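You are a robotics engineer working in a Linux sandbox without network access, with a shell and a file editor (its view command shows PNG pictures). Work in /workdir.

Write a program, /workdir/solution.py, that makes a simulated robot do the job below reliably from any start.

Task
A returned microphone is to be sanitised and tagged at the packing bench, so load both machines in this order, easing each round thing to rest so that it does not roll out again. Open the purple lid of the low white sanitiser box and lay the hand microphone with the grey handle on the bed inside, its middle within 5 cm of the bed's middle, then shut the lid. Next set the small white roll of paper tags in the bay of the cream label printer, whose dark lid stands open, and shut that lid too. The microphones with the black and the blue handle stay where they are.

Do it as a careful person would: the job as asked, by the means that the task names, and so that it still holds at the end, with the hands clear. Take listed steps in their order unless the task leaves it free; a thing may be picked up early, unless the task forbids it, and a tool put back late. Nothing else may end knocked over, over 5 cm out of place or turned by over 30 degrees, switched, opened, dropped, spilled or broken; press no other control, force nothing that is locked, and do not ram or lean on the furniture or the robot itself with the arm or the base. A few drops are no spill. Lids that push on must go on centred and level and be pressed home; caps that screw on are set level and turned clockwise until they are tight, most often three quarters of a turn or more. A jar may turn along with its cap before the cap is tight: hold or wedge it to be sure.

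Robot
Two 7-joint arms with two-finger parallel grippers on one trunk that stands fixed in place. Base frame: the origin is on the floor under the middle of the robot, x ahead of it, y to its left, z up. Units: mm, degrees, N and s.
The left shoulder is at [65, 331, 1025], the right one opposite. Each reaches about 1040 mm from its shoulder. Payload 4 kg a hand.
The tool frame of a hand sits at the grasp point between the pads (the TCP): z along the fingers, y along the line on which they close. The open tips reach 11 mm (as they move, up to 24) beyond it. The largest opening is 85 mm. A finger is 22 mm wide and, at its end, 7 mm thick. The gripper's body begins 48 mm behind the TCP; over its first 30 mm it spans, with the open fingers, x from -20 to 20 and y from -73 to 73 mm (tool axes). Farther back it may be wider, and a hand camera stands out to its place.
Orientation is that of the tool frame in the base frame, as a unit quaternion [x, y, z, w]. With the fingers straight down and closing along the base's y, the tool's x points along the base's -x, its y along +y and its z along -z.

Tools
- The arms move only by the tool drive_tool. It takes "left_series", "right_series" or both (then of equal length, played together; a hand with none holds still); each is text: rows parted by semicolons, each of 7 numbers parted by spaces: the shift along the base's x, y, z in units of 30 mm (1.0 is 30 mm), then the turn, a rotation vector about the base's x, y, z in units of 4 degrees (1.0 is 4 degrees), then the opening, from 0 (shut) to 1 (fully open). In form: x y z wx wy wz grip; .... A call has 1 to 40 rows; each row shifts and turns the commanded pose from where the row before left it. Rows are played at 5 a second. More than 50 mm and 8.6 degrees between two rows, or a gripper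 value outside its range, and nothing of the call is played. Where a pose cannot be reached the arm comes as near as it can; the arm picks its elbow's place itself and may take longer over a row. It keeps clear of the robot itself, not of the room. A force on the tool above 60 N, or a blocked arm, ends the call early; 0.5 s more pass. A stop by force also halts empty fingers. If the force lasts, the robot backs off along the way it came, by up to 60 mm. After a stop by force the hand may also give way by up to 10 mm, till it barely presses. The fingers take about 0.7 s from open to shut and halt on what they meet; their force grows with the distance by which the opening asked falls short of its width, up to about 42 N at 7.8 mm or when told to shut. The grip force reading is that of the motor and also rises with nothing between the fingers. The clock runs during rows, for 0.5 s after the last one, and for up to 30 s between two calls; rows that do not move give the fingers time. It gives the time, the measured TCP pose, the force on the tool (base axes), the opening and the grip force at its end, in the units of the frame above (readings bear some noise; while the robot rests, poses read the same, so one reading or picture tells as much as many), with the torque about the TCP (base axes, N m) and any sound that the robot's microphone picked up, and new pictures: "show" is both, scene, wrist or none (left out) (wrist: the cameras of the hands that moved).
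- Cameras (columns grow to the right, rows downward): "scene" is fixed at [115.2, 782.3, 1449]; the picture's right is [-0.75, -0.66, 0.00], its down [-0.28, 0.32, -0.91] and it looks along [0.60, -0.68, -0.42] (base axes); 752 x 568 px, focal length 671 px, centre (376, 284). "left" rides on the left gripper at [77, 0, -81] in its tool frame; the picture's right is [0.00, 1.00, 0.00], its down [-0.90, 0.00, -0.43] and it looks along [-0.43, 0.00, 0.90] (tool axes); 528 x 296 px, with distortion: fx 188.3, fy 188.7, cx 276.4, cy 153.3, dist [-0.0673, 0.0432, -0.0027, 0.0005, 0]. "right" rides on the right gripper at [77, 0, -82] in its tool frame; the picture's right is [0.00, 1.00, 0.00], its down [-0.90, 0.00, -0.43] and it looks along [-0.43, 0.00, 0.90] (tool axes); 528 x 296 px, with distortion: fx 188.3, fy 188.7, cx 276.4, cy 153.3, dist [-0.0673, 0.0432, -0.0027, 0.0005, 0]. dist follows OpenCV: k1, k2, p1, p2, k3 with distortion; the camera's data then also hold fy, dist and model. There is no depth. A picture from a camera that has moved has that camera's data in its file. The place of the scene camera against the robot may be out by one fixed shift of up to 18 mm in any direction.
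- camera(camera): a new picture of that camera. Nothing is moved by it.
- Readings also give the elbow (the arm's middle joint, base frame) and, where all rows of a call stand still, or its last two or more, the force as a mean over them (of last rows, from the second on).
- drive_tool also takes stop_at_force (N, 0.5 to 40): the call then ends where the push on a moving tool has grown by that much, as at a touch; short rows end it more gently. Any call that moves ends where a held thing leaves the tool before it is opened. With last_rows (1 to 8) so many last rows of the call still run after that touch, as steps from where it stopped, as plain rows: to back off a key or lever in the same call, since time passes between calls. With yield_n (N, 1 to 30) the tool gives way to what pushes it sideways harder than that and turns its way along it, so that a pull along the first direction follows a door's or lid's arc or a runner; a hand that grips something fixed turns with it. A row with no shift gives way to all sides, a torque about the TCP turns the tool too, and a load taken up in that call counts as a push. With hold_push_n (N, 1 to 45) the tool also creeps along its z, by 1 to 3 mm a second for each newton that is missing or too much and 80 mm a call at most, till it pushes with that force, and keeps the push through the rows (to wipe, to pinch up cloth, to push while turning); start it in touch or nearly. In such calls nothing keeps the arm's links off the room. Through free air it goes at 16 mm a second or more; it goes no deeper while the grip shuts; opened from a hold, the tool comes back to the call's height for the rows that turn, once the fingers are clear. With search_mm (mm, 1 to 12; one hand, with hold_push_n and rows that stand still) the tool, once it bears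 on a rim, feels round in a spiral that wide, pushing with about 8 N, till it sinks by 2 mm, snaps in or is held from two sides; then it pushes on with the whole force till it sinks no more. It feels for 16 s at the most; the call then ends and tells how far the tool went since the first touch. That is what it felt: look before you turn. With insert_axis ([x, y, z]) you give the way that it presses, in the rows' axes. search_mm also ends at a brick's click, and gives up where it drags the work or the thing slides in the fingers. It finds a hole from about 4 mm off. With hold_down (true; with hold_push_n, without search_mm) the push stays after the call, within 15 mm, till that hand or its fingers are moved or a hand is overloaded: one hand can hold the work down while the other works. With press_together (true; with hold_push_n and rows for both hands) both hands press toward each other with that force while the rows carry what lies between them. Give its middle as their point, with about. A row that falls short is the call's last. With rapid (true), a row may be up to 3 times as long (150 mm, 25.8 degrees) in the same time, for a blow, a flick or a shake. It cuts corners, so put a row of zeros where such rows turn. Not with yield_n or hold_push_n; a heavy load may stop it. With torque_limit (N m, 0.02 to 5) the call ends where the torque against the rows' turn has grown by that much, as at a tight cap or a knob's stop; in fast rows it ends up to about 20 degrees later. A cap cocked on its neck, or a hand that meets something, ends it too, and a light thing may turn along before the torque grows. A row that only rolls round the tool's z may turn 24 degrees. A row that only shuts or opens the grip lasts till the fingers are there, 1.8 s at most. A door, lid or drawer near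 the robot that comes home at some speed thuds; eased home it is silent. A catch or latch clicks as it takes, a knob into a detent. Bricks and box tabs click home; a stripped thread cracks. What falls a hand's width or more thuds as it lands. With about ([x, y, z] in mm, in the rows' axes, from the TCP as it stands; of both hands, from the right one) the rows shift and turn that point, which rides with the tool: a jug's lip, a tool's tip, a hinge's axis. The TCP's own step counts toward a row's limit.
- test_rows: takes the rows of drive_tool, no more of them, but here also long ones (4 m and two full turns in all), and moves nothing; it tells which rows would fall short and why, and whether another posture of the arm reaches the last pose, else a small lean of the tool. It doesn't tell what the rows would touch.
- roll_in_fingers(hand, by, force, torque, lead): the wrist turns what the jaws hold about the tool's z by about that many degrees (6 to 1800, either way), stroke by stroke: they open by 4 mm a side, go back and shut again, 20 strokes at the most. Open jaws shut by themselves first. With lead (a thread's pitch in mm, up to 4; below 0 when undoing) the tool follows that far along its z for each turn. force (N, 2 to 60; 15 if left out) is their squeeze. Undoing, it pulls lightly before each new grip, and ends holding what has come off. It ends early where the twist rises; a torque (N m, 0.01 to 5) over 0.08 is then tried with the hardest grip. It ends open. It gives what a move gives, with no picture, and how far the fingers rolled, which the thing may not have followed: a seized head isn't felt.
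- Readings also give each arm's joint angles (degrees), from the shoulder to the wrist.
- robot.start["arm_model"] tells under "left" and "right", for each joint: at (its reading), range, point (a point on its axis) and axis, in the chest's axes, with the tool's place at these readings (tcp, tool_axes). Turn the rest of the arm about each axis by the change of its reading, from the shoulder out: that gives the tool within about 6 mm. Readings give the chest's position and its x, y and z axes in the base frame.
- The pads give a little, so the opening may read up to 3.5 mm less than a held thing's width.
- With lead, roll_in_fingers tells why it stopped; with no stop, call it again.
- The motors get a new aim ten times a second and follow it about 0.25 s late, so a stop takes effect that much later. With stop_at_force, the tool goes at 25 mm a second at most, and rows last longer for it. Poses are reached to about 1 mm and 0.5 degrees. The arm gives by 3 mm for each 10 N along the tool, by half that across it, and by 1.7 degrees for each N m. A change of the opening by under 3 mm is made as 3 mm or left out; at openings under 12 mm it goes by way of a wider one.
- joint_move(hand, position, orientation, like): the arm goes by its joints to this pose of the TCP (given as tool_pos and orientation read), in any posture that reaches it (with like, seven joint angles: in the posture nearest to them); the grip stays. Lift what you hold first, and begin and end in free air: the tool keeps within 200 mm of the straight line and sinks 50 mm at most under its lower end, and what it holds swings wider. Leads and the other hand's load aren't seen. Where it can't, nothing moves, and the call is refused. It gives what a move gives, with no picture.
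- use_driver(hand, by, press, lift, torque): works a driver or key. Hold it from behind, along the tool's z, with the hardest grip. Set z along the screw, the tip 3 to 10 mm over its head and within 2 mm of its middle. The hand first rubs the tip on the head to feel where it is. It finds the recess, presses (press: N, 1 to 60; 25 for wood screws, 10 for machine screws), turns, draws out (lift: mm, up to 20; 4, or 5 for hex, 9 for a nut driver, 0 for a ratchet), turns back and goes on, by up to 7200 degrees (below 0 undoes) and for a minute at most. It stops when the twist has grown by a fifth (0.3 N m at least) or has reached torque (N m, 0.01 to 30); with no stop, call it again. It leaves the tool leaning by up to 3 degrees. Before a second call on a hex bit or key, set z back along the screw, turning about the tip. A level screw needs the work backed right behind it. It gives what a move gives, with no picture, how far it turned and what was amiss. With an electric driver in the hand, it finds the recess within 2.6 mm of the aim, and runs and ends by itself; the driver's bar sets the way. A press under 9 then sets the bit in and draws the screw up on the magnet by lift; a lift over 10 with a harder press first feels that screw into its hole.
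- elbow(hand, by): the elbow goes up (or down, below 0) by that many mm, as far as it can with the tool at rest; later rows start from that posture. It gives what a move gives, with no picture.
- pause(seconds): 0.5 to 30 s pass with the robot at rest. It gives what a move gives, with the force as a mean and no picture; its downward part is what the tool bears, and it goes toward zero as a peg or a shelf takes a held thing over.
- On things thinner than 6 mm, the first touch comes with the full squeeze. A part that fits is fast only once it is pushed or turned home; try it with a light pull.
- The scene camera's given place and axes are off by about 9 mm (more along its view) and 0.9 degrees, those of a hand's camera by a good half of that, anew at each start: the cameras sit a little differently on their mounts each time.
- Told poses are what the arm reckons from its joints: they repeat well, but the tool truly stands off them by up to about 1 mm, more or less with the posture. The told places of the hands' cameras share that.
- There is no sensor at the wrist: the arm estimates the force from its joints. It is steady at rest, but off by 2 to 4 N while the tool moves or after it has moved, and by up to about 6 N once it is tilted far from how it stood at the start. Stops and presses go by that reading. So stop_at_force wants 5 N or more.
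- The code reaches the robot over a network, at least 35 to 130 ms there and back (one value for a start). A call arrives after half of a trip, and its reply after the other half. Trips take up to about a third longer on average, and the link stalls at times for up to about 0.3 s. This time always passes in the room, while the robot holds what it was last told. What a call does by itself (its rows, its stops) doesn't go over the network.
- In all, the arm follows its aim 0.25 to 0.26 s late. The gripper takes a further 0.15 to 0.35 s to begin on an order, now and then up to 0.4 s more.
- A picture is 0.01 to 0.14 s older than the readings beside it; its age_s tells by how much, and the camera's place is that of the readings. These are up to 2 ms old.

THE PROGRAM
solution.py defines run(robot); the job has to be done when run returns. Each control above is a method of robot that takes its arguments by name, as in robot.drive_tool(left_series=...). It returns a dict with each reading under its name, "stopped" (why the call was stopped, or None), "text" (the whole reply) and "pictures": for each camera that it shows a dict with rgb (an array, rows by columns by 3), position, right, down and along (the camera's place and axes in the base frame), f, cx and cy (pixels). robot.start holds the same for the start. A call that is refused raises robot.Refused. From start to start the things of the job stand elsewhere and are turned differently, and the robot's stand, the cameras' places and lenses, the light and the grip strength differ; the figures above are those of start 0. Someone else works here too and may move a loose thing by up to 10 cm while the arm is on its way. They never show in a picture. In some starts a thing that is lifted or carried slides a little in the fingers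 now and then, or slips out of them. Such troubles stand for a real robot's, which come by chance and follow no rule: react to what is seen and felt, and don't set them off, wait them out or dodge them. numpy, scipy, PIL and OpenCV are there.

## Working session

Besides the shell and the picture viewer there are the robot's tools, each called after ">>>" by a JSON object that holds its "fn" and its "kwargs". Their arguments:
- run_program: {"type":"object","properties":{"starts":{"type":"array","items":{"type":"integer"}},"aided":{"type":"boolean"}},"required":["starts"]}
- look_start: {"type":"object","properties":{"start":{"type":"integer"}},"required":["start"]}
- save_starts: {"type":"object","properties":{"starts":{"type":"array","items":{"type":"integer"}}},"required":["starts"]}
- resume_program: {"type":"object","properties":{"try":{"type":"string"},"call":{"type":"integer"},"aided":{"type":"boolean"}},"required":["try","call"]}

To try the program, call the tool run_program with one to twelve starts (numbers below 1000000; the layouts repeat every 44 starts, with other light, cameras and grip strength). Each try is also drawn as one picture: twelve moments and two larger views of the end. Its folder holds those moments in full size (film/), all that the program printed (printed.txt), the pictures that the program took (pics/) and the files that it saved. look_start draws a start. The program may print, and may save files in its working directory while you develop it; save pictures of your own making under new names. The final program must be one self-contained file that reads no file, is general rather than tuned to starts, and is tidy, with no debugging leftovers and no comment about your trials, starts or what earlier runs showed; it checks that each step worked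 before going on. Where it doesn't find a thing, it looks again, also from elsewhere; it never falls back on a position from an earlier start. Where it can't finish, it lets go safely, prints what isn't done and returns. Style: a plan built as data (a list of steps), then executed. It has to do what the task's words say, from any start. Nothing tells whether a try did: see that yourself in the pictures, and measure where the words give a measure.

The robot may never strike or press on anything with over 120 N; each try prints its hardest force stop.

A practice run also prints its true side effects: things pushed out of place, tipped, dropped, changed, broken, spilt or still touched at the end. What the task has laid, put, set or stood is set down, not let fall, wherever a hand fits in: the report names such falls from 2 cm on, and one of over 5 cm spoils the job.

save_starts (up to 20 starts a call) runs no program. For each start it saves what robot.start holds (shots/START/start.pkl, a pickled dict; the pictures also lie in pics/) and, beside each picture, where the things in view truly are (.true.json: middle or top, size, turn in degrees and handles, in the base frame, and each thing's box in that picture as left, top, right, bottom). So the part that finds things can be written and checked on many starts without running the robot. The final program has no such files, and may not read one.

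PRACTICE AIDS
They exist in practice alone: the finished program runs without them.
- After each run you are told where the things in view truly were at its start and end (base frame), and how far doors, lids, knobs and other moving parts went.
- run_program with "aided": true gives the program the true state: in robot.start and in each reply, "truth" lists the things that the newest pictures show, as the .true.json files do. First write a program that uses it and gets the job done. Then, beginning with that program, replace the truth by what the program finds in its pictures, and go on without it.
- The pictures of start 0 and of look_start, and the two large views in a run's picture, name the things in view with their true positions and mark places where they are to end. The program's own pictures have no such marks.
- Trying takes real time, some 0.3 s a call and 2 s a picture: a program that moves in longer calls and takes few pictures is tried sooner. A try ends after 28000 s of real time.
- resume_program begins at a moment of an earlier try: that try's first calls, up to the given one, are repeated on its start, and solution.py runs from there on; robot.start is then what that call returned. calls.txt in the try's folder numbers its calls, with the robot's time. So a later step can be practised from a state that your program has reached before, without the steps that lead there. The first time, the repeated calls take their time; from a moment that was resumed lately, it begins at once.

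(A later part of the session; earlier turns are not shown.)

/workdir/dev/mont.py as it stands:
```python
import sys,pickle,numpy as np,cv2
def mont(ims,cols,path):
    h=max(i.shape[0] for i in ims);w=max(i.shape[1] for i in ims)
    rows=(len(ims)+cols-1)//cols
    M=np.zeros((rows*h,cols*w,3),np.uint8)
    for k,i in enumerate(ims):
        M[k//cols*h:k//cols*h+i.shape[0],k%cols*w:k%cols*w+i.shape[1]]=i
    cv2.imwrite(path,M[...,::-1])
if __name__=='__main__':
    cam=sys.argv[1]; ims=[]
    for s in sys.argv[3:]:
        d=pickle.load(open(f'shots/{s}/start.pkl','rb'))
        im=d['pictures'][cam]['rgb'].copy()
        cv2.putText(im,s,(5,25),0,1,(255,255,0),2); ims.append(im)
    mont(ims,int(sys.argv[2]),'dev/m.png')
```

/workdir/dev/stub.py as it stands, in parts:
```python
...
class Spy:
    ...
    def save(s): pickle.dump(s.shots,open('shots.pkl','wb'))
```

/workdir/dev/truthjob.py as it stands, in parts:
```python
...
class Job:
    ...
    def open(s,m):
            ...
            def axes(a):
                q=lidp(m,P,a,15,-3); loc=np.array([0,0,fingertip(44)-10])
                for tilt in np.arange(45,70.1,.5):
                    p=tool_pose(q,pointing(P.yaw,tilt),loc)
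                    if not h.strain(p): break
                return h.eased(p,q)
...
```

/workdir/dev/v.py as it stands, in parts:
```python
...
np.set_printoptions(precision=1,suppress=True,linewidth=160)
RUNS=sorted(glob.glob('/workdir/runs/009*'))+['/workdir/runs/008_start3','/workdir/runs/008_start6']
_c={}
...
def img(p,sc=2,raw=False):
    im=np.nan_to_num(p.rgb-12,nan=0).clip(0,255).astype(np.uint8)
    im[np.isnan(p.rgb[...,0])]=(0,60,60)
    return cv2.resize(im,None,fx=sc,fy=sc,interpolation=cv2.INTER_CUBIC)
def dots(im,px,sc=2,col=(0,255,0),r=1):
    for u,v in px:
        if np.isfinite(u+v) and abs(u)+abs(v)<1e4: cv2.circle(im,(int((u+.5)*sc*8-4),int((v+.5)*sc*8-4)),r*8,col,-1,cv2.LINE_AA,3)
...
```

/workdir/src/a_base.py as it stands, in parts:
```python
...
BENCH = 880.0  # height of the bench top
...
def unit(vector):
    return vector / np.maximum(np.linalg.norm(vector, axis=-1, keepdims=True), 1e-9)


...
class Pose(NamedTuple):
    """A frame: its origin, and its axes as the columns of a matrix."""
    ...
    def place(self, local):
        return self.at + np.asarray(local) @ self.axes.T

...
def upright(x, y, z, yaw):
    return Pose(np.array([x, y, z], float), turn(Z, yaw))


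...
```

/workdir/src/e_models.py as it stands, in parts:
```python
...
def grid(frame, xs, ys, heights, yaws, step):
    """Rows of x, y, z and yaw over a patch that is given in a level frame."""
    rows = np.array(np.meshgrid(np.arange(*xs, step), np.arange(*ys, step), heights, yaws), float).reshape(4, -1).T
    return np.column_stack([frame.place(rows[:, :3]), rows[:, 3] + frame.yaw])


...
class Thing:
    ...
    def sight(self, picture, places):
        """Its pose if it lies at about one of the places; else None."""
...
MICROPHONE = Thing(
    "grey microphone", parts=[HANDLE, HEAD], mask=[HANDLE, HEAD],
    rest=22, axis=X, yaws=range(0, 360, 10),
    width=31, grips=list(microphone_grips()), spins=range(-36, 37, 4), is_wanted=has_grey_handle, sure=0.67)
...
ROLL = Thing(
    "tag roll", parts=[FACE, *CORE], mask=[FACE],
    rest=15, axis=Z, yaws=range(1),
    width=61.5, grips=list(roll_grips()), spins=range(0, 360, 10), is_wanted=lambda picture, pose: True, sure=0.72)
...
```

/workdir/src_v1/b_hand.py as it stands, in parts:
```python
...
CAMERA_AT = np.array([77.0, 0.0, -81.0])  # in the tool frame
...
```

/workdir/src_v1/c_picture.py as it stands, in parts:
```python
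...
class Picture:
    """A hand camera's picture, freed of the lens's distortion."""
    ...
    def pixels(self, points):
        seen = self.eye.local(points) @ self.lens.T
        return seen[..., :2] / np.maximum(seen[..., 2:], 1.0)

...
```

>>> {"fn": "run_program", "kwargs": {"starts": [1012,1054,1055,1015,1017,1020,1029,1031,1033,1046]}}

```text
start 1012: the program ran to its end; ended at 271 s after 133 calls; force stops 0; side effects: none; picture: runs/021_start1012/film.png
truly, at the start (base frame, mm): microphone sanitiser lid middle [879.0, 410.0, 966.0], turned to -0.0 degrees (shut 0.0, open 100.0); hand microphone middle [662.0, 389.0, 902.0], turned -76.0 degrees; tag roll middle [568.0, -9.0, 895.0], turned 15.0 degrees; label printer roll bay top [900.0, -130.0, 942.0], turned -90.0 degrees; label printer lid middle [986.0, -130.0, 992.0], turned to 100.0 degrees (shut 0.0, open 100.0); battery pack middle [500.0, 90.0, 890.0], turned -80.0 degrees; foam windscreen middle [530.0, 720.0, 912.0]; hand microphone middle [490.0, 431.0, 902.0], turned -80.0 degrees; field recorder record key middle [626.0, 95.0, 917.0], slid to -0.0 (shut 0.0, open 3.0); uncrimped badge middle [510.0, -270.0, 883.0], turned -90.0 degrees; foam windscreen middle [530.0, 810.0, 912.0]; battery pack middle [500.0, 200.0, 890.0], turned -90.0 degrees; field recorder  switch middle [619.0, 160.0, 919.0], turned to -7.0 degrees (shut -7.0, open 7.0); hand microphone middle [560.0, 441.0, 902.0], turned -85.0 degrees
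truly, at the end (base frame, mm): microphone sanitiser lid middle [879.0, 410.0, 966.0], turned to -0.0 degrees (shut 0.0, open 100.0); tag roll middle [899.0, -130.0, 957.0], turned -5.0 degrees; label printer roll bay top [900.0, -130.0, 942.0], turned -90.0 degrees; label printer lid middle [897.0, -130.0, 971.0], turned to -0.0 degrees (shut 0.0, open 100.0); battery pack middle [500.0, 200.0, 890.0], turned -90.0 degrees; uncrimped badge middle [510.0, -270.0, 883.0], turned -90.0 degrees; uncrimped badge middle [510.0, -340.0, 883.0], turned -90.0 degrees; hand microphone middle [490.0, 431.0, 902.0], turned -80.0 degrees; field recorder  switch middle [619.0, 160.0, 919.0], turned to -7.0 degrees (shut -7.0, open 7.0); battery pack middle [500.0, 90.0, 890.0], turned -80.0 degrees; uncrimped badge middle [510.0, -410.0, 883.0], turned -90.0 degrees; badge press lever middle [758.0, -370.0, 1120.0], turned to -42.0 degrees (shut -42.0, open 0.0); hand microphone middle [560.0, 441.0, 902.0], turned -85.0 degrees; field recorder record key middle [626.0, 95.0, 917.0], slid to -0.0 (shut 0.0, open 3.0); field recorder middle [707.0, 121.0, 904.0], turned -86.0 degrees; field recorder battery lid middle [731.0, 123.0, 936.0], turned to -0.0 degrees (shut 0.0, open 100.0)
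truly, parts that move: microphone sanitiser lid turns from 0 (shut) to 100 (open) degrees: -0 at the start, -0 to 97 on the way, -0 at the end; label printer lid turns from 0 (shut) to 100 (open) degrees: 100 at the start, -0 to 100 on the way, -0 at the end; field recorder record key slides from 0 (shut) to 3 (open) mm: -0 at the start, -0 to -0 on the way, -0 at the end; field recorder  switch turns from -7 (shut) to 7 (open) degrees: -7 at the start, -7 to -7 on the way, -7 at the end; field recorder battery lid turns from 0 (shut) to 100 (open) degrees: -0 at the start, -0 to -0 on the way, -0 at the end; badge press lever turns from -42 (shut) to 0 (open) degrees: -42 at the start, -42 to -42 on the way, -42 at the end; microphone sanitiser start key slides from 0 (shut) to 3 (open) mm: -0 at the start, -0 to -0 on the way, -0 at the end; microphone sanitiser power switch turns from -7 (shut) to 7 (open) degrees: -7 at the start, -7 to -7 on the way, -7 at the end
Both machines are loaded and shut.

start 1054: the program ran to its end; ended at 284 s after 133 calls; force stops 0; side effects: none; picture: runs/021_start1054/film.png
truly, at the start (base frame, mm): microphone sanitiser lid middle [876.0, -367.0, 966.0], turned to -0.0 degrees (shut 0.0, open 100.0); hand microphone middle [642.0, -273.0, 902.0], turned -144.0 degrees; tag roll middle [204.0, -549.0, 895.0], turned 8.0 degrees; label printer roll bay top [509.0, -764.0, 942.0], turned -135.0 degrees; label printer lid middle [570.0, -825.0, 992.0], turned to 100.0 degrees (shut 0.0, open 100.0); hand microphone middle [616.0, -77.0, 902.0], turned -125.0 degrees; field recorder record key middle [474.0, -410.0, 917.0], slid to -0.0 (shut 0.0, open 3.0); battery pack middle [460.0, -247.0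, 890.0], turned -135.0 degrees; battery pack middle [382.0, -325.0, 890.0], turned -125.0 degrees; hand microphone middle [673.0, -120.0, 902.0], turned -130.0 degrees; field recorder  switch middle [516.0, -360.0, 919.0], turned to -7.0 degrees (shut -7.0, open 7.0); label printer power switch middle [463.0, -640.0, 944.0], turned to -7.0 degrees (shut -7.0, open 7.0); field recorder battery lid middle [568.0, -465.0, 936.0], turned to -0.0 degrees (shut 0.0, open 100.0); label printer print key middle [403.0, -686.0, 942.0], slid to -0.0 (shut 0.0, open 3.0); field recorder middle [550.0, -449.0, 904.0], turned -131.0 degrees; uncrimped badge middle [134.0, -587.0, 883.0], turned -135.0 degrees
truly, at the end (base frame, mm): microphone sanitiser lid middle [876.0, -367.0, 966.0], turned to -0.0 degrees (shut 0.0, open 100.0); microphone sanitiser bed top [877.0, -368.0, 920.0], turned -135.0 degrees; label printer roll bay top [509.0, -764.0, 942.0], turned -135.0 degrees; label printer lid middle [507.0, -762.0, 971.0], turned to -0.0 degrees (shut 0.0, open 100.0); battery pack middle [460.0, -247.0, 890.0], turned -135.0 degrees; field recorder  switch middle [516.0, -360.0, 919.0], turned to -7.0 degrees (shut -7.0, open 7.0); battery pack middle [382.0, -325.0, 890.0], turned -125.0 degrees; field recorder record key middle [474.0, -410.0, 917.0], slid to -0.0 (shut 0.0, open 3.0); field recorder battery lid middle [568.0, -465.0, 936.0], turned to -0.0 degrees (shut 0.0, open 100.0); field recorder middle [550.0, -449.0, 904.0], turned -131.0 degrees; hand microphone middle [616.0, -77.0, 902.0], turned -125.0 degrees; hand microphone middle [673.0, -120.0, 902.0], turned -130.0 degrees; microphone sanitiser start key middle [746.0, -336.0, 922.0], slid to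 -0.0 (shut 0.0, open 3.0)
truly, parts that move: microphone sanitiser lid turns from 0 (shut) to 100 (open) degrees: -0 at the start, -0 to 97.7 on the way, -0 at the end; label printer lid turns from 0 (shut) to 100 (open) degrees: 100 at the start, -0 to 100 on the way, -0 at the end; field recorder record key slides from 0 (shut) to 3 (open) mm: -0 at the start, -0 to -0 on the way, -0 at the end; field recorder  switch turns from -7 (shut) to 7 (open) degrees: -7 at the start, -7 to -7 on the way, -7 at the end; label printer power switch turns from -7 (shut) to 7 (open) degrees: -7 at the start, -7 to -7 on the way, -7 at the end; field recorder battery lid turns from 0 (shut) to 100 (open) degrees: -0 at the start, -0 to -0 on the way, -0 at the end; label printer print key slides from 0 (shut) to 3 (open) mm: -0 at the start, -0 to -0 on the way, -0 at the end; badge press lever turns from -42 (shut) to 0 (open) degrees: -42 at the start, -42 to -42 on the way, -42 at the end
Both machines are loaded and shut.

start 1055: the program ran to its end; ended at 290 s after 133 calls; force stops 0; side effects: none; picture: runs/021_start1055/film.png
truly, at the start (base frame, mm): microphone sanitiser lid middle [879.0, 410.0, 966.0], turned to -0.0 degrees (shut 0.0, open 100.0); hand microphone middle [643.0, 386.0, 902.0], turned 89.0 degrees; tag roll middle [587.0, -55.0, 895.0], turned -176.0 degrees; label printer roll bay top [900.0, -130.0, 942.0], turned -90.0 degrees; label printer lid middle [986.0, -130.0, 992.0], turned to 100.0 degrees (shut 0.0, open 100.0); uncrimped badge middle [510.0, -270.0, 883.0], turned -90.0 degrees; battery pack middle [500.0, 90.0, 890.0], turned -80.0 degrees; uncrimped badge middle [510.0, -340.0, 883.0], turned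 -90.0 degrees; battery pack middle [500.0, 200.0, 890.0], turned -90.0 degrees; field recorder record key middle [626.0, 95.0, 917.0], slid to -0.0 (shut 0.0, open 3.0); hand microphone middle [490.0, 431.0, 902.0], turned -80.0 degrees; uncrimped badge middle [510.0, -410.0, 883.0], turned -90.0 degrees
truly, at the end (base frame, mm): microphone sanitiser lid middle [879.0, 410.0, 966.0], turned to -0.0 degrees (shut 0.0, open 100.0); tag roll middle [901.0, -129.0, 957.0], turned 165.0 degrees; label printer roll bay top [900.0, -129.0, 942.0], turned -90.0 degrees; label printer lid middle [897.0, -129.0, 971.0], turned to -0.0 degrees (shut 0.0, open 100.0); battery pack middle [500.0, 200.0, 890.0], turned -90.0 degrees; uncrimped badge middle [510.0, -270.0, 883.0], turned -90.0 degrees; uncrimped badge middle [510.0, -340.0, 883.0], turned -90.0 degrees; hand microphone middle [490.0, 431.0, 902.0], turned -80.0 degrees; field recorder  switch middle [619.0, 160.0, 919.0], turned to -7.0 degrees (shut -7.0, open 7.0); battery pack middle [500.0, 90.0, 890.0], turned -80.0 degrees; uncrimped badge middle [510.0, -410.0, 883.0], turned -90.0 degrees; badge press lever middle [758.0, -370.0, 1120.0], turned to -42.0 degrees (shut -42.0, open 0.0); hand microphone middle [560.0, 441.0, 902.0], turned -85.0 degrees; field recorder record key middle [626.0, 95.0, 917.0], slid to -0.0 (shut 0.0, open 3.0); field recorder battery lid middle [731.0, 123.0, 936.0], turned to -0.0 degrees (shut 0.0, open 100.0); field recorder middle [707.0, 121.0, 904.0], turned -86.0 degrees
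truly, parts that move: microphone sanitiser lid turns from 0 (shut) to 100 (open) degrees: -0 at the start, -0 to 96.9 on the way, -0 at the end; label printer lid turns from 0 (shut) to 100 (open) degrees: 100 at the start, -0 to 100 on the way, -0 at the end; field recorder record key slides from 0 (shut) to 3 (open) mm: -0 at the start, -0 to -0 on the way, -0 at the end; field recorder  switch turns from -7 (shut) to 7 (open) degrees: -7 at the start, -7 to -7 on the way, -7 at the end; field recorder battery lid turns from 0 (shut) to 100 (open) degrees: -0 at the start, -0 to -0 on the way, -0 at the end; badge press lever turns from -42 (shut) to 0 (open) degrees: -42 at the start, -42 to -42 on the way, -42 at the end; microphone sanitiser start key slides from 0 (shut) to 3 (open) mm: -0 at the start, -0 to -0 on the way, -0 at the end; microphone sanitiser power switch turns from -7 (shut) to 7 (open) degrees: -7 at the start, -7 to -7 on the way, -7 at the end
Both machines are loaded and shut.

start 1015: the program ran to its end; ended at 277 s after 133 calls; force stops 0; side effects: none; picture: runs/021_start1015/film.png
truly, at the start (base frame, mm): microphone sanitiser lid middle [911.0, -331.0, 966.0], turned to -0.0 degrees (shut 0.0, open 100.0); hand microphone middle [746.0, -164.0, 902.0], turned 32.0 degrees; tag roll middle [308.0, -538.0, 895.0], turned -105.0 degrees; label printer roll bay top [545.0, -728.0, 942.0], turned -135.0 degrees; label printer lid middle [606.0, -789.0, 992.0], turned to 100.0 degrees (shut 0.0, open 100.0); label printer power switch middle [499.0, -604.0, 944.0], turned to -7.0 degrees (shut -7.0, open 7.0); label printer print key middle [439.0, -650.0, 942.0], slid to -0.0 (shut 0.0, open 3.0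); field recorder record key middle [510.0, -375.0, 917.0], slid to -0.0 (shut 0.0, open 3.0); badge press lever middle [275.0, -798.0, 1120.0], turned to -42.0 degrees (shut -42.0, open 0.0); hand microphone middle [651.0, -41.0, 902.0], turned -125.0 degrees; field recorder battery lid middle [604.0, -430.0, 936.0], turned to -0.0 degrees (shut 0.0, open 100.0); battery pack middle [495.0, -212.0, 890.0], turned -135.0 degrees; field recorder middle [586.0, -414.0, 904.0], turned -131.0 degrees; label printer middle [481.0, -664.0, 914.0], turned -135.0 degrees; field recorder  switch middle [551.0, -324.0, 919.0], turned to -7.0 degrees (shut -7.0, open 7.0); battery pack middle [417.0, -290.0, 890.0], turned -125.0 degrees
truly, at the end (base frame, mm): microphone sanitiser lid middle [912.0, -331.0, 966.0], turned to -0.0 degrees (shut 0.0, open 100.0); microphone sanitiser bed top [913.0, -332.0, 920.0], turned -135.0 degrees; label printer roll bay top [545.0, -728.0, 942.0], turned -135.0 degrees; label printer lid middle [543.0, -726.0, 971.0], turned to -0.0 degrees (shut 0.0, open 100.0); battery pack middle [417.0, -290.0, 890.0], turned -125.0 degrees; field recorder  switch middle [551.0, -324.0, 919.0], turned to -7.0 degrees (shut -7.0, open 7.0); battery pack middle [495.0, -212.0, 890.0], turned -135.0 degrees; field recorder record key middle [510.0, -375.0, 917.0], slid to -0.0 (shut 0.0, open 3.0); field recorder battery lid middle [604.0, -430.0, 936.0], turned to -0.0 degrees (shut 0.0, open 100.0); field recorder middle [586.0, -414.0, 904.0], turned -131.0 degrees; hand microphone middle [651.0, -41.0, 902.0], turned -125.0 degrees; hand microphone middle [708.0, -84.0, 902.0], turned -130.0 degrees; label printer power switch middle [499.0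, -604.0, 944.0], turned to -7.0 degrees (shut -7.0, open 7.0)
truly, parts that move: microphone sanitiser lid turns from 0 (shut) to 100 (open) degrees: -0 at the start, -0 to 97.3 on the way, -0 at the end; label printer lid turns from 0 (shut) to 100 (open) degrees: 100 at the start, -0 to 100 on the way, -0 at the end; label printer power switch turns from -7 (shut) to 7 (open) degrees: -7 at the start, -7 to -7 on the way, -7 at the end; label printer print key slides from 0 (shut) to 3 (open) mm: -0 at the start, -0 to -0 on the way, -0 at the end; field recorder record key slides from 0 (shut) to 3 (open) mm: -0 at the start, -0 to -0 on the way, -0 at the end; badge press lever turns from -42 (shut) to 0 (open) degrees: -42 at the start, -42 to -42 on the way, -42 at the end; field recorder battery lid turns from 0 (shut) to 100 (open) degrees: -0 at the start, -0 to -0 on the way, -0 at the end; field recorder  switch turns from -7 (shut) to 7 (open) degrees: -7 at the start, -7 to -7 on the way, -7 at the end
Both machines are loaded and shut.

start 1017: the program ran to its end; ended at 295 s after 139 calls; force stops 0; side effects: none; picture: runs/021_start1017/film.png
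truly, at the start (base frame, mm): microphone sanitiser lid middle [367.0, 876.0, 966.0], turned to -0.0 degrees (shut 0.0, open 100.0); hand microphone middle [227.0, 686.0, 902.0], turned -44.0 degrees; tag roll middle [430.0, 346.0, 895.0], turned 34.0 degrees; label printer roll bay top [764.0, 509.0, 942.0], turned -45.0 degrees; label printer lid middle [825.0, 570.0, 992.0], turned to 100.0 degrees (shut 0.0, open 100.0); hand microphone middle [120.0, 672.0, 902.0], turned -40.0 degrees; hand microphone middle [77.0, 616.0, 902.0], turned -35.0 degrees; uncrimped badge middle [587.0, 134.0, 883.0], turned -45.0 degrees; uncrimped badge middle [636.0, 85.0, 883.0], turned -45.0 degrees; microphone sanitiser start key middle [336.0, 746.0, 922.0], slid to -0.0 (shut 0.0, open 3.0); microphone sanitiser power switch middle [209.0, 873.0, 924.0], turned to -7.0 degrees (shut -7.0, open 7.0); uncrimped badge middle [686.0, 35.0, 883.0], turned -45.0 degrees; field recorder  switch middle [360.0, 515.0, 919.0], turned to -7.0 degrees (shut -7.0, open 7.0); battery pack middle [248.0, 460.0, 890.0], turned -45.0 degrees; microphone sanitiser middle [340.0, 848.0, 905.0], turned -45.0 degrees; field recorder battery lid middle [465.0, 568.0, 936.0], turned to -0.0 degrees (shut 0.0, open 100.0)
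truly, at the end (base frame, mm): microphone sanitiser lid middle [367.0, 876.0, 966.0], turned to -0.0 degrees (shut 0.0, open 100.0); label printer roll bay top [764.0, 509.0, 942.0], turned -45.0 degrees; label printer lid middle [762.0, 507.0, 971.0], turned to -0.0 degrees (shut 0.0, open 100.0); battery pack middle [325.0, 382.0, 890.0], turned -35.0 degrees; field recorder record key middle [410.0, 474.0, 917.0], slid to -0.0 (shut 0.0, open 3.0); uncrimped badge middle [587.0, 134.0, 883.0], turned -45.0 degrees; field recorder  switch middle [360.0, 515.0, 919.0], turned to -7.0 degrees (shut -7.0, open 7.0); label printer power switch middle [640.0, 463.0, 944.0], turned to -7.0 degrees (shut -7.0, open 7.0); label printer print key middle [686.0, 403.0, 942.0], slid to -0.0 (shut 0.0, open 3.0); battery pack middle [248.0, 460.0, 890.0], turned -45.0 degrees; field recorder battery lid middle [465.0, 568.0, 936.0], turned to -0.0 degrees (shut 0.0, open 100.0); field recorder middle [450.0, 550.0, 904.0], turned -41.0 degrees; uncrimped badge middle [636.0, 85.0, 883.0], turned -45.0 degrees; badge press lever middle [833.0, 239.0, 1120.0], turned to -42.0 degrees (shut -42.0, open 0.0)
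truly, parts that move: microphone sanitiser lid turns from 0 (shut) to 100 (open) degrees: -0 at the start, -0 to 97.7 on the way, -0 at the end; label printer lid turns from 0 (shut) to 100 (open) degrees: 100 at the start, -0 to 100 on the way, -0 at the end; microphone sanitiser start key slides from 0 (shut) to 3 (open) mm: -0 at the start, -0 to -0 on the way, -0 at the end; microphone sanitiser power switch turns from -7 (shut) to 7 (open) degrees: -7 at the start, -7 to -7 on the way, -7 at the end; field recorder  switch turns from -7 (shut) to 7 (open) degrees: -7 at the start, -7 to -7 on the way, -7 at the end; field recorder battery lid turns from 0 (shut) to 100 (open) degrees: -0 at the start, -0 to -0 on the way, -0 at the end; field recorder record key slides from 0 (shut) to 3 (open) mm: -0 at the start, -0 to -0 on the way, -0 at the end; label printer power switch turns from -7 (shut) to 7 (open) degrees: -7 at the start, -7 to -7 on the way, -7 at the end
Both machines are loaded and shut.

start 1020: the program ran to its end; ended at 293 s after 139 calls; force stops 0; side effects: none; picture: runs/021_start1020/film.png
truly, at the start (base frame, mm): microphone sanitiser lid middle [367.0, 876.0, 966.0], turned to -0.0 degrees (shut 0.0, open 100.0); hand microphone middle [162.0, 729.0, 902.0], turned -45.0 degrees; tag roll middle [533.0, 234.0, 895.0], turned -159.0 degrees; label printer roll bay top [764.0, 509.0, 942.0], turned -45.0 degrees; label printer lid middle [825.0, 570.0, 992.0], turned to 100.0 degrees (shut 0.0, open 100.0); field recorder  switch middle [360.0, 515.0, 919.0], turned to -7.0 degrees (shut -7.0, open 7.0); field recorder record key middle [410.0, 474.0, 917.0], slid to -0.0 (shut 0.0, open 3.0); field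 recorder battery lid middle [465.0, 568.0, 936.0], turned to -0.0 degrees (shut 0.0, open 100.0); field recorder middle [450.0, 550.0, 904.0], turned -41.0 degrees; battery pack middle [325.0, 382.0, 890.0], turned -35.0 degrees; battery pack middle [248.0, 460.0, 890.0], turned -45.0 degrees; label printer power switch middle [640.0, 463.0, 944.0], turned to -7.0 degrees (shut -7.0, open 7.0); microphone sanitiser start key middle [336.0, 746.0, 922.0], slid to -0.0 (shut 0.0, open 3.0); uncrimped badge middle [587.0, 134.0, 883.0], turned -45.0 degrees; pack charger  switch middle [555.0, 718.0, 912.0], turned to -7.0 degrees (shut -7.0, open 7.0); uncrimped badge middle [636.0, 85.0, 883.0], turned -45.0 degrees
truly, at the end (base frame, mm): microphone sanitiser lid middle [367.0, 876.0, 966.0], turned to -0.0 degrees (shut 0.0, open 100.0); label printer roll bay top [764.0, 509.0, 942.0], turned -45.0 degrees; label printer lid middle [762.0, 507.0, 971.0], turned to -0.0 degrees (shut 0.0, open 100.0); battery pack middle [325.0, 382.0, 890.0], turned -35.0 degrees; field recorder record key middle [410.0, 474.0, 917.0], slid to -0.0 (shut 0.0, open 3.0); uncrimped badge middle [587.0, 134.0, 883.0], turned -45.0 degrees; field recorder  switch middle [360.0, 515.0, 919.0], turned to -7.0 degrees (shut -7.0, open 7.0); label printer power switch middle [640.0, 463.0, 944.0], turned to -7.0 degrees (shut -7.0, open 7.0); label printer print key middle [686.0, 403.0, 942.0], slid to -0.0 (shut 0.0, open 3.0); battery pack middle [248.0, 460.0, 890.0], turned -45.0 degrees; field recorder battery lid middle [465.0, 568.0, 936.0], turned to -0.0 degrees (shut 0.0, open 100.0); uncrimped badge middle [636.0, 85.0, 883.0], turned -45.0 degrees; field recorder middle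 [450.0, 550.0, 904.0], turned -41.0 degrees; badge press lever middle [833.0, 239.0, 1120.0], turned to -42.0 degrees (shut -42.0, open 0.0)
truly, parts that move: microphone sanitiser lid turns from 0 (shut) to 100 (open) degrees: -0 at the start, -0 to 97.7 on the way, -0 at the end; label printer lid turns from 0 (shut) to 100 (open) degrees: 100 at the start, -0 to 100 on the way, -0 at the end; field recorder  switch turns from -7 (shut) to 7 (open) degrees: -7 at the start, -7 to -7 on the way, -7 at the end; field recorder record key slides from 0 (shut) to 3 (open) mm: -0 at the start, -0 to -0 on the way, -0 at the end; field recorder battery lid turns from 0 (shut) to 100 (open) degrees: -0 at the start, -0 to -0 on the way, -0 at the end; label printer power switch turns from -7 (shut) to 7 (open) degrees: -7 at the start, -7 to -7 on the way, -7 at the end; microphone sanitiser start key slides from 0 (shut) to 3 (open) mm: -0 at the start, -0 to -0 on the way, -0 at the end; pack charger  switch turns from -7 (shut) to 7 (open) degrees: -7 at the start, -7 to -7 on the way, -7 at the end
Both machines are loaded and shut.

start 1029: the program ran to its end; ended at 330 s after 154 calls; force stops 0; side effects: none; picture: runs/021_start1029/film.png
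truly, at the start (base frame, mm): microphone sanitiser lid middle [876.0, -367.0, 966.0], turned to -0.0 degrees (shut 0.0, open 100.0); hand microphone middle [669.0, -259.0, 902.0], turned -161.0 degrees; tag roll middle [288.0, -469.0, 895.0], turned -18.0 degrees; label printer roll bay top [509.0, -764.0, 942.0], turned -135.0 degrees; label printer lid middle [570.0, -825.0, 992.0], turned to 100.0 degrees (shut 0.0, open 100.0); hand microphone middle [616.0, -77.0, 902.0], turned -125.0 degrees; field recorder record key middle [474.0, -410.0, 917.0], slid to -0.0 (shut 0.0, open 3.0); battery pack middle [460.0, -247.0, 890.0], turned -135.0 degrees; battery pack middle [382.0, -325.0, 890.0], turned -125.0 degrees; hand microphone middle [673.0, -120.0, 902.0], turned -130.0 degrees; label printer power switch middle [463.0, -640.0, 944.0], turned to -7.0 degrees (shut -7.0, open 7.0); field recorder  switch middle [516.0, -360.0, 919.0], turned to -7.0 degrees (shut -7.0, open 7.0); label printer print key middle [403.0, -686.0, 942.0], slid to -0.0 (shut 0.0, open 3.0); field recorder battery lid middle [568.0, -465.0, 936.0], turned to -0.0 degrees (shut 0.0, open 100.0); field recorder middle [550.0, -449.0, 904.0], turned -131.0 degrees; uncrimped badge middle [134.0, -587.0, 883.0], turned -135.0 degrees
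truly, at the end (base frame, mm): microphone sanitiser lid middle [876.0, -367.0, 966.0], turned to -0.0 degrees (shut 0.0, open 100.0); microphone sanitiser bed top [877.0, -368.0, 920.0], turned -135.0 degrees; label printer roll bay top [509.0, -764.0, 942.0], turned -135.0 degrees; label printer lid middle [507.0, -762.0, 971.0], turned to -0.0 degrees (shut 0.0, open 100.0); battery pack middle [460.0, -247.0, 890.0], turned -135.0 degrees; field recorder  switch middle [516.0, -360.0, 919.0], turned to -7.0 degrees (shut -7.0, open 7.0); battery pack middle [382.0, -325.0, 890.0], turned -125.0 degrees; field recorder record key middle [474.0, -410.0, 917.0], slid to -0.0 (shut 0.0, open 3.0); field recorder battery lid middle [568.0, -465.0, 936.0], turned to -0.0 degrees (shut 0.0, open 100.0); field recorder middle [550.0, -449.0, 904.0], turned -131.0 degrees; hand microphone middle [616.0, -77.0, 902.0], turned -125.0 degrees; hand microphone middle [673.0, -120.0, 902.0], turned -130.0 degrees; microphone sanitiser start key middle [746.0, -336.0, 922.0], slid to -0.0 (shut 0.0, open 3.0)
truly, parts that move: microphone sanitiser lid turns from 0 (shut) to 100 (open) degrees: -0 at the start, -0 to 96.8 on the way, -0 at the end; label printer lid turns from 0 (shut) to 100 (open) degrees: 100 at the start, -0 to 100 on the way, -0 at the end; field recorder record key slides from 0 (shut) to 3 (open) mm: -0 at the start, -0 to -0 on the way, -0 at the end; label printer power switch turns from -7 (shut) to 7 (open) degrees: -7 at the start, -7 to -7 on the way, -7 at the end; field recorder  switch turns from -7 (shut) to 7 (open) degrees: -7 at the start, -7 to -7 on the way, -7 at the end; label printer print key slides from 0 (shut) to 3 (open) mm: -0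 at the start, -0 to -0 on the way, -0 at the end; field recorder battery lid turns from 0 (shut) to 100 (open) degrees: -0 at the start, -0 to -0 on the way, -0 at the end; badge press lever turns from -42 (shut) to 0 (open) degrees: -42 at the start, -42 to -42 on the way, -42 at the end
Could not set the tag roll in the bay: it slipped out of the right hand.
Both machines are loaded and shut.

start 1031: the program ran to its end; ended at 282 s after 133 calls; force stops 0; side effects: none; picture: runs/021_start1031/film.png
truly, at the start (base frame, mm): microphone sanitiser lid middle [879.0, 460.0, 966.0], turned to -0.0 degrees (shut 0.0, open 100.0); hand microphone middle [651.0, 400.0, 902.0], turned 93.0 degrees; tag roll middle [557.0, -19.0, 895.0], turned 29.0 degrees; label printer roll bay top [900.0, -80.0, 942.0], turned -90.0 degrees; label printer lid middle [986.0, -80.0, 992.0], turned to 100.0 degrees (shut 0.0, open 100.0); uncrimped badge middle [510.0, -220.0, 883.0], turned -90.0 degrees; battery pack middle [500.0, 250.0, 890.0], turned -90.0 degrees; battery pack middle [500.0, 140.0, 890.0], turned -80.0 degrees; uncrimped badge middle [510.0, -290.0, 883.0], turned -90.0 degrees; uncrimped badge middle [510.0, -360.0, 883.0], turned -90.0 degrees; field recorder  switch middle [619.0, 210.0, 919.0], turned to -7.0 degrees (shut -7.0, open 7.0); hand microphone middle [490.0, 481.0, 902.0], turned -80.0 degrees
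truly, at the end (base frame, mm): microphone sanitiser lid middle [879.0, 460.0, 966.0], turned to -0.0 degrees (shut 0.0, open 100.0); tag roll middle [901.0, -78.0, 957.0], turned 19.0 degrees; label printer roll bay top [900.0, -79.0, 942.0], turned -90.0 degrees; label printer lid middle [897.0, -79.0, 971.0], turned to -0.0 degrees (shut 0.0, open 100.0); battery pack middle [500.0, 250.0, 890.0], turned -90.0 degrees; uncrimped badge middle [510.0, -220.0, 883.0], turned -90.0 degrees; uncrimped badge middle [510.0, -290.0, 883.0], turned -90.0 degrees; battery pack middle [500.0, 140.0, 890.0], turned -80.0 degrees; field recorder  switch middle [619.0, 210.0, 919.0], turned to -7.0 degrees (shut -7.0, open 7.0); uncrimped badge middle [510.0, -360.0, 883.0], turned -90.0 degrees; badge press lever middle [758.0, -320.0, 1120.0], turned to -42.0 degrees (shut -42.0, open 0.0); field recorder record key middle [626.0, 145.0, 917.0], slid to -0.0 (shut 0.0, open 3.0); hand microphone middle [490.0, 481.0, 902.0], turned -80.0 degrees; hand microphone middle [560.0, 491.0, 902.0], turned -85.0 degrees; field recorder middle [707.0, 171.0, 904.0], turned -86.0 degrees; field recorder battery lid middle [731.0, 173.0, 936.0], turned to -0.0 degrees (shut 0.0, open 100.0)
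truly, parts that move: microphone sanitiser lid turns from 0 (shut) to 100 (open) degrees: -0 at the start, -0 to 97.2 on the way, -0 at the end; label printer lid turns from 0 (shut) to 100 (open) degrees: 100 at the start, -0 to 100 on the way, -0 at the end; field recorder  switch turns from -7 (shut) to 7 (open) degrees: -7 at the start, -7 to -7 on the way, -7 at the end; field recorder record key slides from 0 (shut) to 3 (open) mm: -0 at the start, -0 to -0 on the way, -0 at the end; field recorder battery lid turns from 0 (shut) to 100 (open) degrees: -0 at the start, -0 to -0 on the way, -0 at the end; badge press lever turns from -42 (shut) to 0 (open) degrees: -42 at the start, -42 to -42 on the way, -42 at the end; microphone sanitiser start key slides from 0 (shut) to 3 (open) mm: -0 at the start, -0 to -0 on the way, -0 at the end; microphone sanitiser power switch turns from -7 (shut) to 7 (open) degrees: -7 at the start, -7 to -7 on the way, -7 at the end
Both machines are loaded and shut.

start 1033: the program ran to its end; ended at 281 s after 133 calls; force stops 0; side effects: none; picture: runs/021_start1033/film.png
truly, at the start (base frame, mm): microphone sanitiser lid middle [879.0, 410.0, 966.0], turned to -0.0 degrees (shut 0.0, open 100.0); hand microphone middle [674.0, 507.0, 902.0], turned 105.0 degrees; tag roll middle [590.0, -63.0, 895.0], turned -33.0 degrees; label printer roll bay top [900.0, -130.0, 942.0], turned -90.0 degrees; label printer lid middle [986.0, -130.0, 992.0], turned to 100.0 degrees (shut 0.0, open 100.0); battery pack middle [500.0, 200.0, 890.0], turned -90.0 degrees; hand microphone middle [490.0, 431.0, 902.0], turned -80.0 degrees; battery pack middle [500.0, 90.0, 890.0], turned -80.0 degrees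; field recorder  switch middle [619.0, 160.0, 919.0], turned to -7.0 degrees (shut -7.0, open 7.0); hand microphone middle [560.0, 441.0, 902.0], turned -85.0 degrees; uncrimped badge middle [510.0, -270.0, 883.0], turned -90.0 degrees; field recorder record key middle [626.0, 95.0, 917.0], slid to -0.0 (shut 0.0, open 3.0); uncrimped badge middle [510.0, -340.0, 883.0], turned -90.0 degrees; field recorder middle [707.0, 121.0, 904.0], turned -86.0 degrees; field recorder battery lid middle [731.0, 123.0, 936.0], turned to -0.0 degrees (shut 0.0, open 100.0)
truly, at the end (base frame, mm): microphone sanitiser lid middle [879.0, 410.0, 966.0], turned to -0.0 degrees (shut 0.0, open 100.0); tag roll middle [900.0, -129.0, 957.0], turned -54.0 degrees; label printer roll bay top [900.0, -130.0, 942.0], turned -90.0 degrees; label printer lid middle [897.0, -130.0, 971.0], turned to -0.0 degrees (shut 0.0, open 100.0); battery pack middle [500.0, 200.0, 890.0], turned -90.0 degrees; uncrimped badge middle [510.0, -270.0, 883.0], turned -90.0 degrees; uncrimped badge middle [510.0, -340.0, 883.0], turned -90.0 degrees; hand microphone middle [490.0, 431.0, 902.0], turned -80.0 degrees; field recorder  switch middle [619.0, 160.0, 919.0], turned to -7.0 degrees (shut -7.0, open 7.0); battery pack middle [500.0, 90.0, 890.0], turned -80.0 degrees; uncrimped badge middle [510.0, -410.0, 883.0], turned -90.0 degrees; badge press lever middle [758.0, -370.0, 1120.0], turned to -42.0 degrees (shut -42.0, open 0.0); hand microphone middle [560.0, 441.0, 902.0], turned -85.0 degrees; field recorder record key middle [626.0, 95.0, 917.0], slid to -0.0 (shut 0.0, open 3.0); field recorder battery lid middle [731.0, 123.0, 936.0], turned to -0.0 degrees (shut 0.0, open 100.0); field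 recorder middle [707.0, 121.0, 904.0], turned -86.0 degrees
truly, parts that move: microphone sanitiser lid turns from 0 (shut) to 100 (open) degrees: -0 at the start, -0 to 97.4 on the way, -0 at the end; label printer lid turns from 0 (shut) to 100 (open) degrees: 100 at the start, -0 to 100 on the way, -0 at the end; field recorder  switch turns from -7 (shut) to 7 (open) degrees: -7 at the start, -7 to -7 on the way, -7 at the end; field recorder record key slides from 0 (shut) to 3 (open) mm: -0 at the start, -0 to -0 on the way, -0 at the end; field recorder battery lid turns from 0 (shut) to 100 (open) degrees: -0 at the start, -0 to -0 on the way, -0 at the end; badge press lever turns from -42 (shut) to 0 (open) degrees: -42 at the start, -42 to -42 on the way, -42 at the end; microphone sanitiser start key slides from 0 (shut) to 3 (open) mm: -0 at the start, -0 to -0 on the way, -0 at the end; microphone sanitiser power switch turns from -7 (shut) to 7 (open) degrees: -7 at the start, -7 to -7 on the way, -7 at the end
Both machines are loaded and shut.

start 1046: the program ran to its end; ended at 281 s after 133 calls; force stops 0; side effects: none; picture: runs/021_start1046/film.png
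truly, at the start (base frame, mm): microphone sanitiser lid middle [911.0, -331.0, 966.0], turned to -0.0 degrees (shut 0.0, open 100.0); hand microphone middle [639.0, -213.0, 902.0], turned 128.0 degrees; tag roll middle [270.0, -472.0, 895.0], turned -29.0 degrees; label printer roll bay top [545.0, -728.0, 942.0], turned -135.0 degrees; label printer lid middle [606.0, -789.0, 992.0], turned to 100.0 degrees (shut 0.0, open 100.0); field recorder record key middle [510.0, -375.0, 917.0], slid to -0.0 (shut 0.0, open 3.0); battery pack middle [417.0, -290.0, 890.0], turned -125.0 degrees; hand microphone middle [651.0, -41.0, 902.0], turned -125.0 degrees; label printer power switch middle [499.0, -604.0, 944.0], turned to -7.0 degrees (shut -7.0, open 7.0); label printer print key middle [439.0, -650.0, 942.0], slid to -0.0 (shut 0.0, open 3.0); field recorder  switch middle [551.0, -324.0, 919.0], turned to -7.0 degrees (shut -7.0, open 7.0); battery pack middle [495.0, -212.0, 890.0], turned -135.0 degrees; uncrimped badge middle [170.0, -551.0, 883.0], turned -135.0 degrees; field recorder battery lid middle [604.0, -430.0, 936.0], turned to -0.0 degrees (shut 0.0, open 100.0); field recorder middle [586.0, -414.0, 904.0], turned -131.0 degrees; hand microphone middle [708.0, -84.0, 902.0], turned -130.0 degrees
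truly, at the end (base frame, mm): microphone sanitiser lid middle [912.0, -331.0, 966.0], turned to -0.0 degrees (shut 0.0, open 100.0); microphone sanitiser bed top [912.0, -332.0, 920.0], turned -135.0 degrees; label printer roll bay top [545.0, -728.0, 942.0], turned -135.0 degrees; label printer lid middle [543.0, -726.0, 971.0], turned to -0.0 degrees (shut 0.0, open 100.0); battery pack middle [417.0, -290.0, 890.0], turned -125.0 degrees; field recorder  switch middle [551.0, -324.0, 919.0], turned to -7.0 degrees (shut -7.0, open 7.0); battery pack middle [495.0, -212.0, 890.0], turned -135.0 degrees; field recorder record key middle [510.0, -375.0, 917.0], slid to -0.0 (shut 0.0, open 3.0); field recorder battery lid middle [604.0, -430.0, 936.0], turned to -0.0 degrees (shut 0.0, open 100.0); field recorder middle [586.0, -414.0, 904.0], turned -131.0 degrees; hand microphone middle [651.0, -41.0, 902.0], turned -125.0 degrees; hand microphone middle [708.0, -84.0, 902.0], turned -130.0 degrees; label printer power switch middle [499.0, -604.0, 944.0], turned to -7.0 degrees (shut -7.0, open 7.0)
truly, parts that move: microphone sanitiser lid turns from 0 (shut) to 100 (open) degrees: -0 at the start, -0 to 97.1 on the way, -0 at the end; label printer lid turns from 0 (shut) to 100 (open) degrees: 100 at the start, -0 to 100 on the way, -0 at the end; field recorder record key slides from 0 (shut) to 3 (open) mm: -0 at the start, -0 to -0 on the way, -0 at the end; label printer power switch turns from -7 (shut) to 7 (open) degrees: -7 at the start, -7 to -7 on the way, -7 at the end; label printer print key slides from 0 (shut) to 3 (open) mm: -0 at the start, -0 to -0 on the way, -0 at the end; field recorder  switch turns from -7 (shut) to 7 (open) degrees: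 -7 at the start, -7 to -7 on the way, -7 at the end; field recorder battery lid turns from 0 (shut) to 100 (open) degrees: -0 at the start, -0 to -0 on the way, -0 at the end; badge press lever turns from -42 (shut) to 0 (open) degrees: -42 at the start, -42 to -42 on the way, -42 at the end
Both machines are loaded and shut.
```

```bash
cd /workdir && cp solution.py dev/final_v1.py; ls runs/021_start1012/pics | head -6; ls runs/021_start1012/pics | grep -c png; cat runs/021_start1012/pics/$(ls runs/021_start1012/pics | grep json | sed -n 12p); ls runs/021_start1012/pics | grep png | tr '\n' ' '; cat runs/021_start1012/printed.txt
```

```text
000_left.json
000_left.png
000_right.json
000_right.png
000_scene.json
000_scene.png
33
{"position": [643.0, 449.2, 1072.2], "right": [0.9691, 0.2465, -0.0005], "down": [0.2226, -0.8745, 0.4309], "along": [0.1058, -0.4178, -0.9024], "f": 188.3, "cx": 276.4, "cy": 153.3, "fy": 188.7, "dist": [-0.0673, 0.0432, -0.0027, 0.0005, 0], "model": "radial", "age_s": 0.039}000_left.png 000_right.png 000_scene.png 007_left.png 011_right.png 015_left.png 019_left.png 023_left.png 026_left.png 036_left.png 040_left.png 045_left.png 049_left.png 055_left.png 064_left.png 068_left.png 079_left.png 089_left.png 094_left.png 097_right.png 101_right.png 104_right.png 108_right.png 111_right.png 115_right.png 118_right.png 122_right.png 126_right.png 131_right.png 139_right.png 143_right.png 153_right.png 161_right.png Both machines are loaded and shut.
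```

```bash
cd /workdir/dev && cat > check.py <<'EOF'
# independent look at unaided tries: the loads against the true bed / bay places
from v import *
import json
from PIL import Image
STANDS={'A':((880,410),(900,-130),0),'B':((880,460),(900,-80),0),'C':((912,-332),(545,-728),-45),'D':((877,-368),(509,-764),-45),'E':((368,877),(764,509),45)}
def stand(n):
    n%=44
    for k,l in dict(B=(6,12,13,19,22,28,31,37,38),C=(3,25,34,36),D=(4,17,20,29,32,42),E=(5,8)).items():
        if n in l: return STANDS[k]
    return STANDS['A']
def load(f):
    d=json.load(open(f[:-3]+'json')); d['rgb']=np.array(Image.open(f).convert('RGB'))
    R=np.array([d['right'],d['down'],d['along']]).T; T=R@np.array([[0,1,0],[-.9026,0,-.4305],[-.4305,0,.9026]])
    return Picture(d,Pose(np.array(d['position'])-T@CAMERA_AT,T),85,np.zeros(6))
ims=[]
for r in sorted(glob.glob('/workdir/runs/'+sys.argv[1]+'*')):
    n=int(r.split('start')[-1]); bed,bay,yaw=stand(n)
    P=[load(f) for f in sorted(glob.glob(r+'/pics/*.png')) if '000_' not in f]
    row=[]; txt=[]
    for T,xy,z,yaws,dist in (MICROPHONE,bed,40,(90,-90),50),(ROLL,bay,62,(0,),36):
        c=np.array([*xy,BENCH+z+T.rest]); F=upright(*xy,BENCH,yaw)
        aimed=[p for p in P if np.linalg.norm(np.cross(unit(F.place([-55,0,55])-p.eye.at),p.eye.axes[:,2]))<.07]
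        pl=grid(F,(-60,61),(-60,61),[z+T.rest],T.yaws,6); seen=[]
        for p in aimed[-5:]:
            q=T.sight(p,pl)
            if q is not None: seen.append((p,q))
        p,q=seen[-1]; txt.append(f"{T.name} {np.linalg.norm((q.at-c)[:2]):.0f} mm off (view {aimed.index(p)-len(aimed)})")
        for p in seen[0][0],aimed[-1]:
            im=img(p,1); a=np.radians(np.arange(0,360,10)); dots(im,p.pixels(c+dist*np.c_[np.cos(a),np.sin(a),0*a]),1)
            u,v=p.pixels(c).astype(int); im=np.pad(im,((200,200),(200,200),(0,0)))[200+v-60:200+v+60,200+u-100:200+u+100].copy()
            cv2.putText(im,str(n),(2,12),0,.4,(255,255,0),1); row.append(im)
    print(n,*txt,sep='; '); ims+=row
mont(ims,8,'m.png')
EOF
python check.py 021
```

```text
1012; grey microphone 4 mm off (view -2); tag roll 7 mm off (view -3)
1015; grey microphone 6 mm off (view -2); tag roll 4 mm off (view -2)
1017; grey microphone 4 mm off (view -2); tag roll 2 mm off (view -2)
1020; grey microphone 3 mm off (view -2); tag roll 9 mm off (view -3)
1029; grey microphone 11 mm off (view -2); tag roll 13 mm off (view -2)
1031; grey microphone 15 mm off (view -2); tag roll 5 mm off (view -3)
1033; grey microphone 6 mm off (view -2); tag roll 6 mm off (view -3)
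1046; grey microphone 11 mm off (view -2); tag roll 8 mm off (view -2)
1054; grey microphone 5 mm off (view -3); tag roll 8 mm off (view -3)
1055; grey microphone 6 mm off (view -2); tag roll 10 mm off (view -3)
```

View /workdir/dev/m.png

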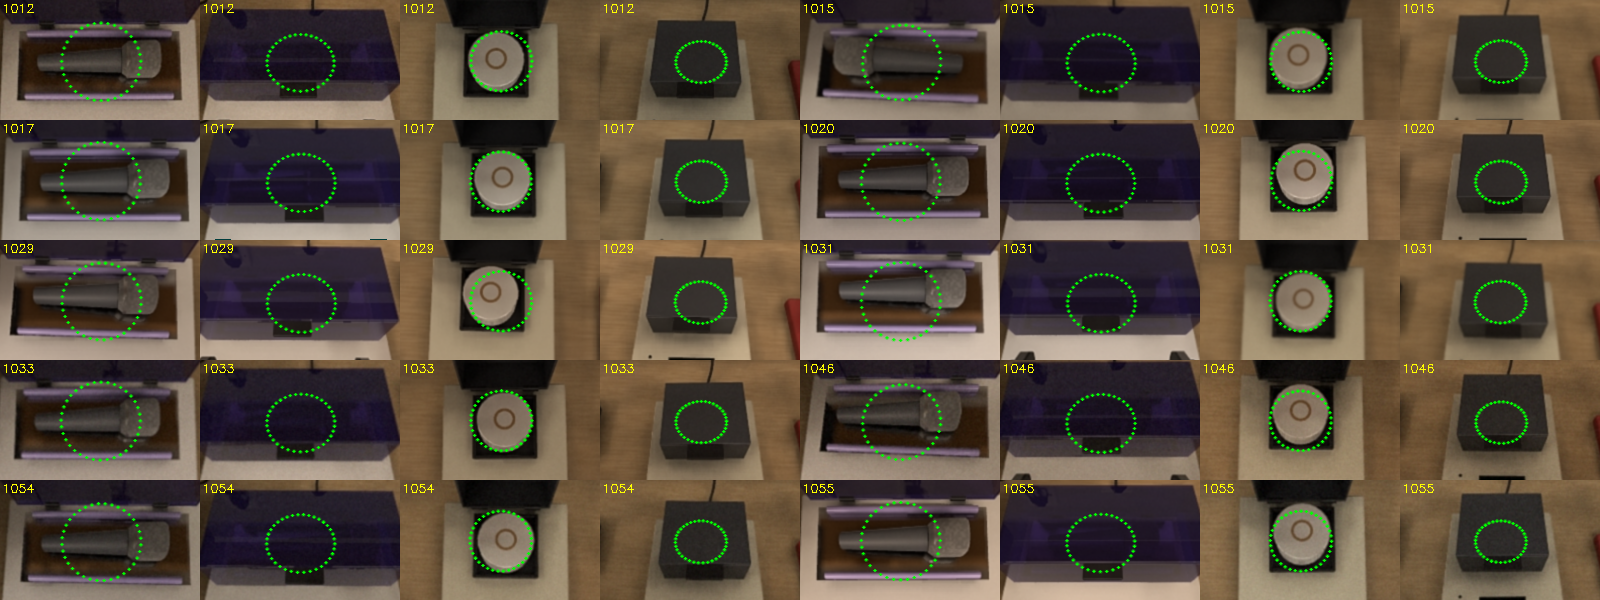

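```bash
cd /workdir && ls runs/021_start1029/pics/*.png | tail -6; python - <<'EOF'
import glob,numpy as np
from PIL import Image
F=sorted(glob.glob('/workdir/runs/021_start1029/pics/*.png'))[-5:-2]
ims=[Image.open(f).convert('RGB').crop((190,70,370,250)).resize((450,450),Image.BICUBIC) for f in F]
Image.fromarray(np.hstack(ims)).save('/workdir/dev/m.png')
EOF
```

```text
runs/021_start1029/pics/150_right.png
runs/021_start1029/pics/156_right.png
runs/021_start1029/pics/163_right.png
runs/021_start1029/pics/167_right.png
runs/021_start1029/pics/177_right.png
runs/021_start1029/pics/185_right.png
```

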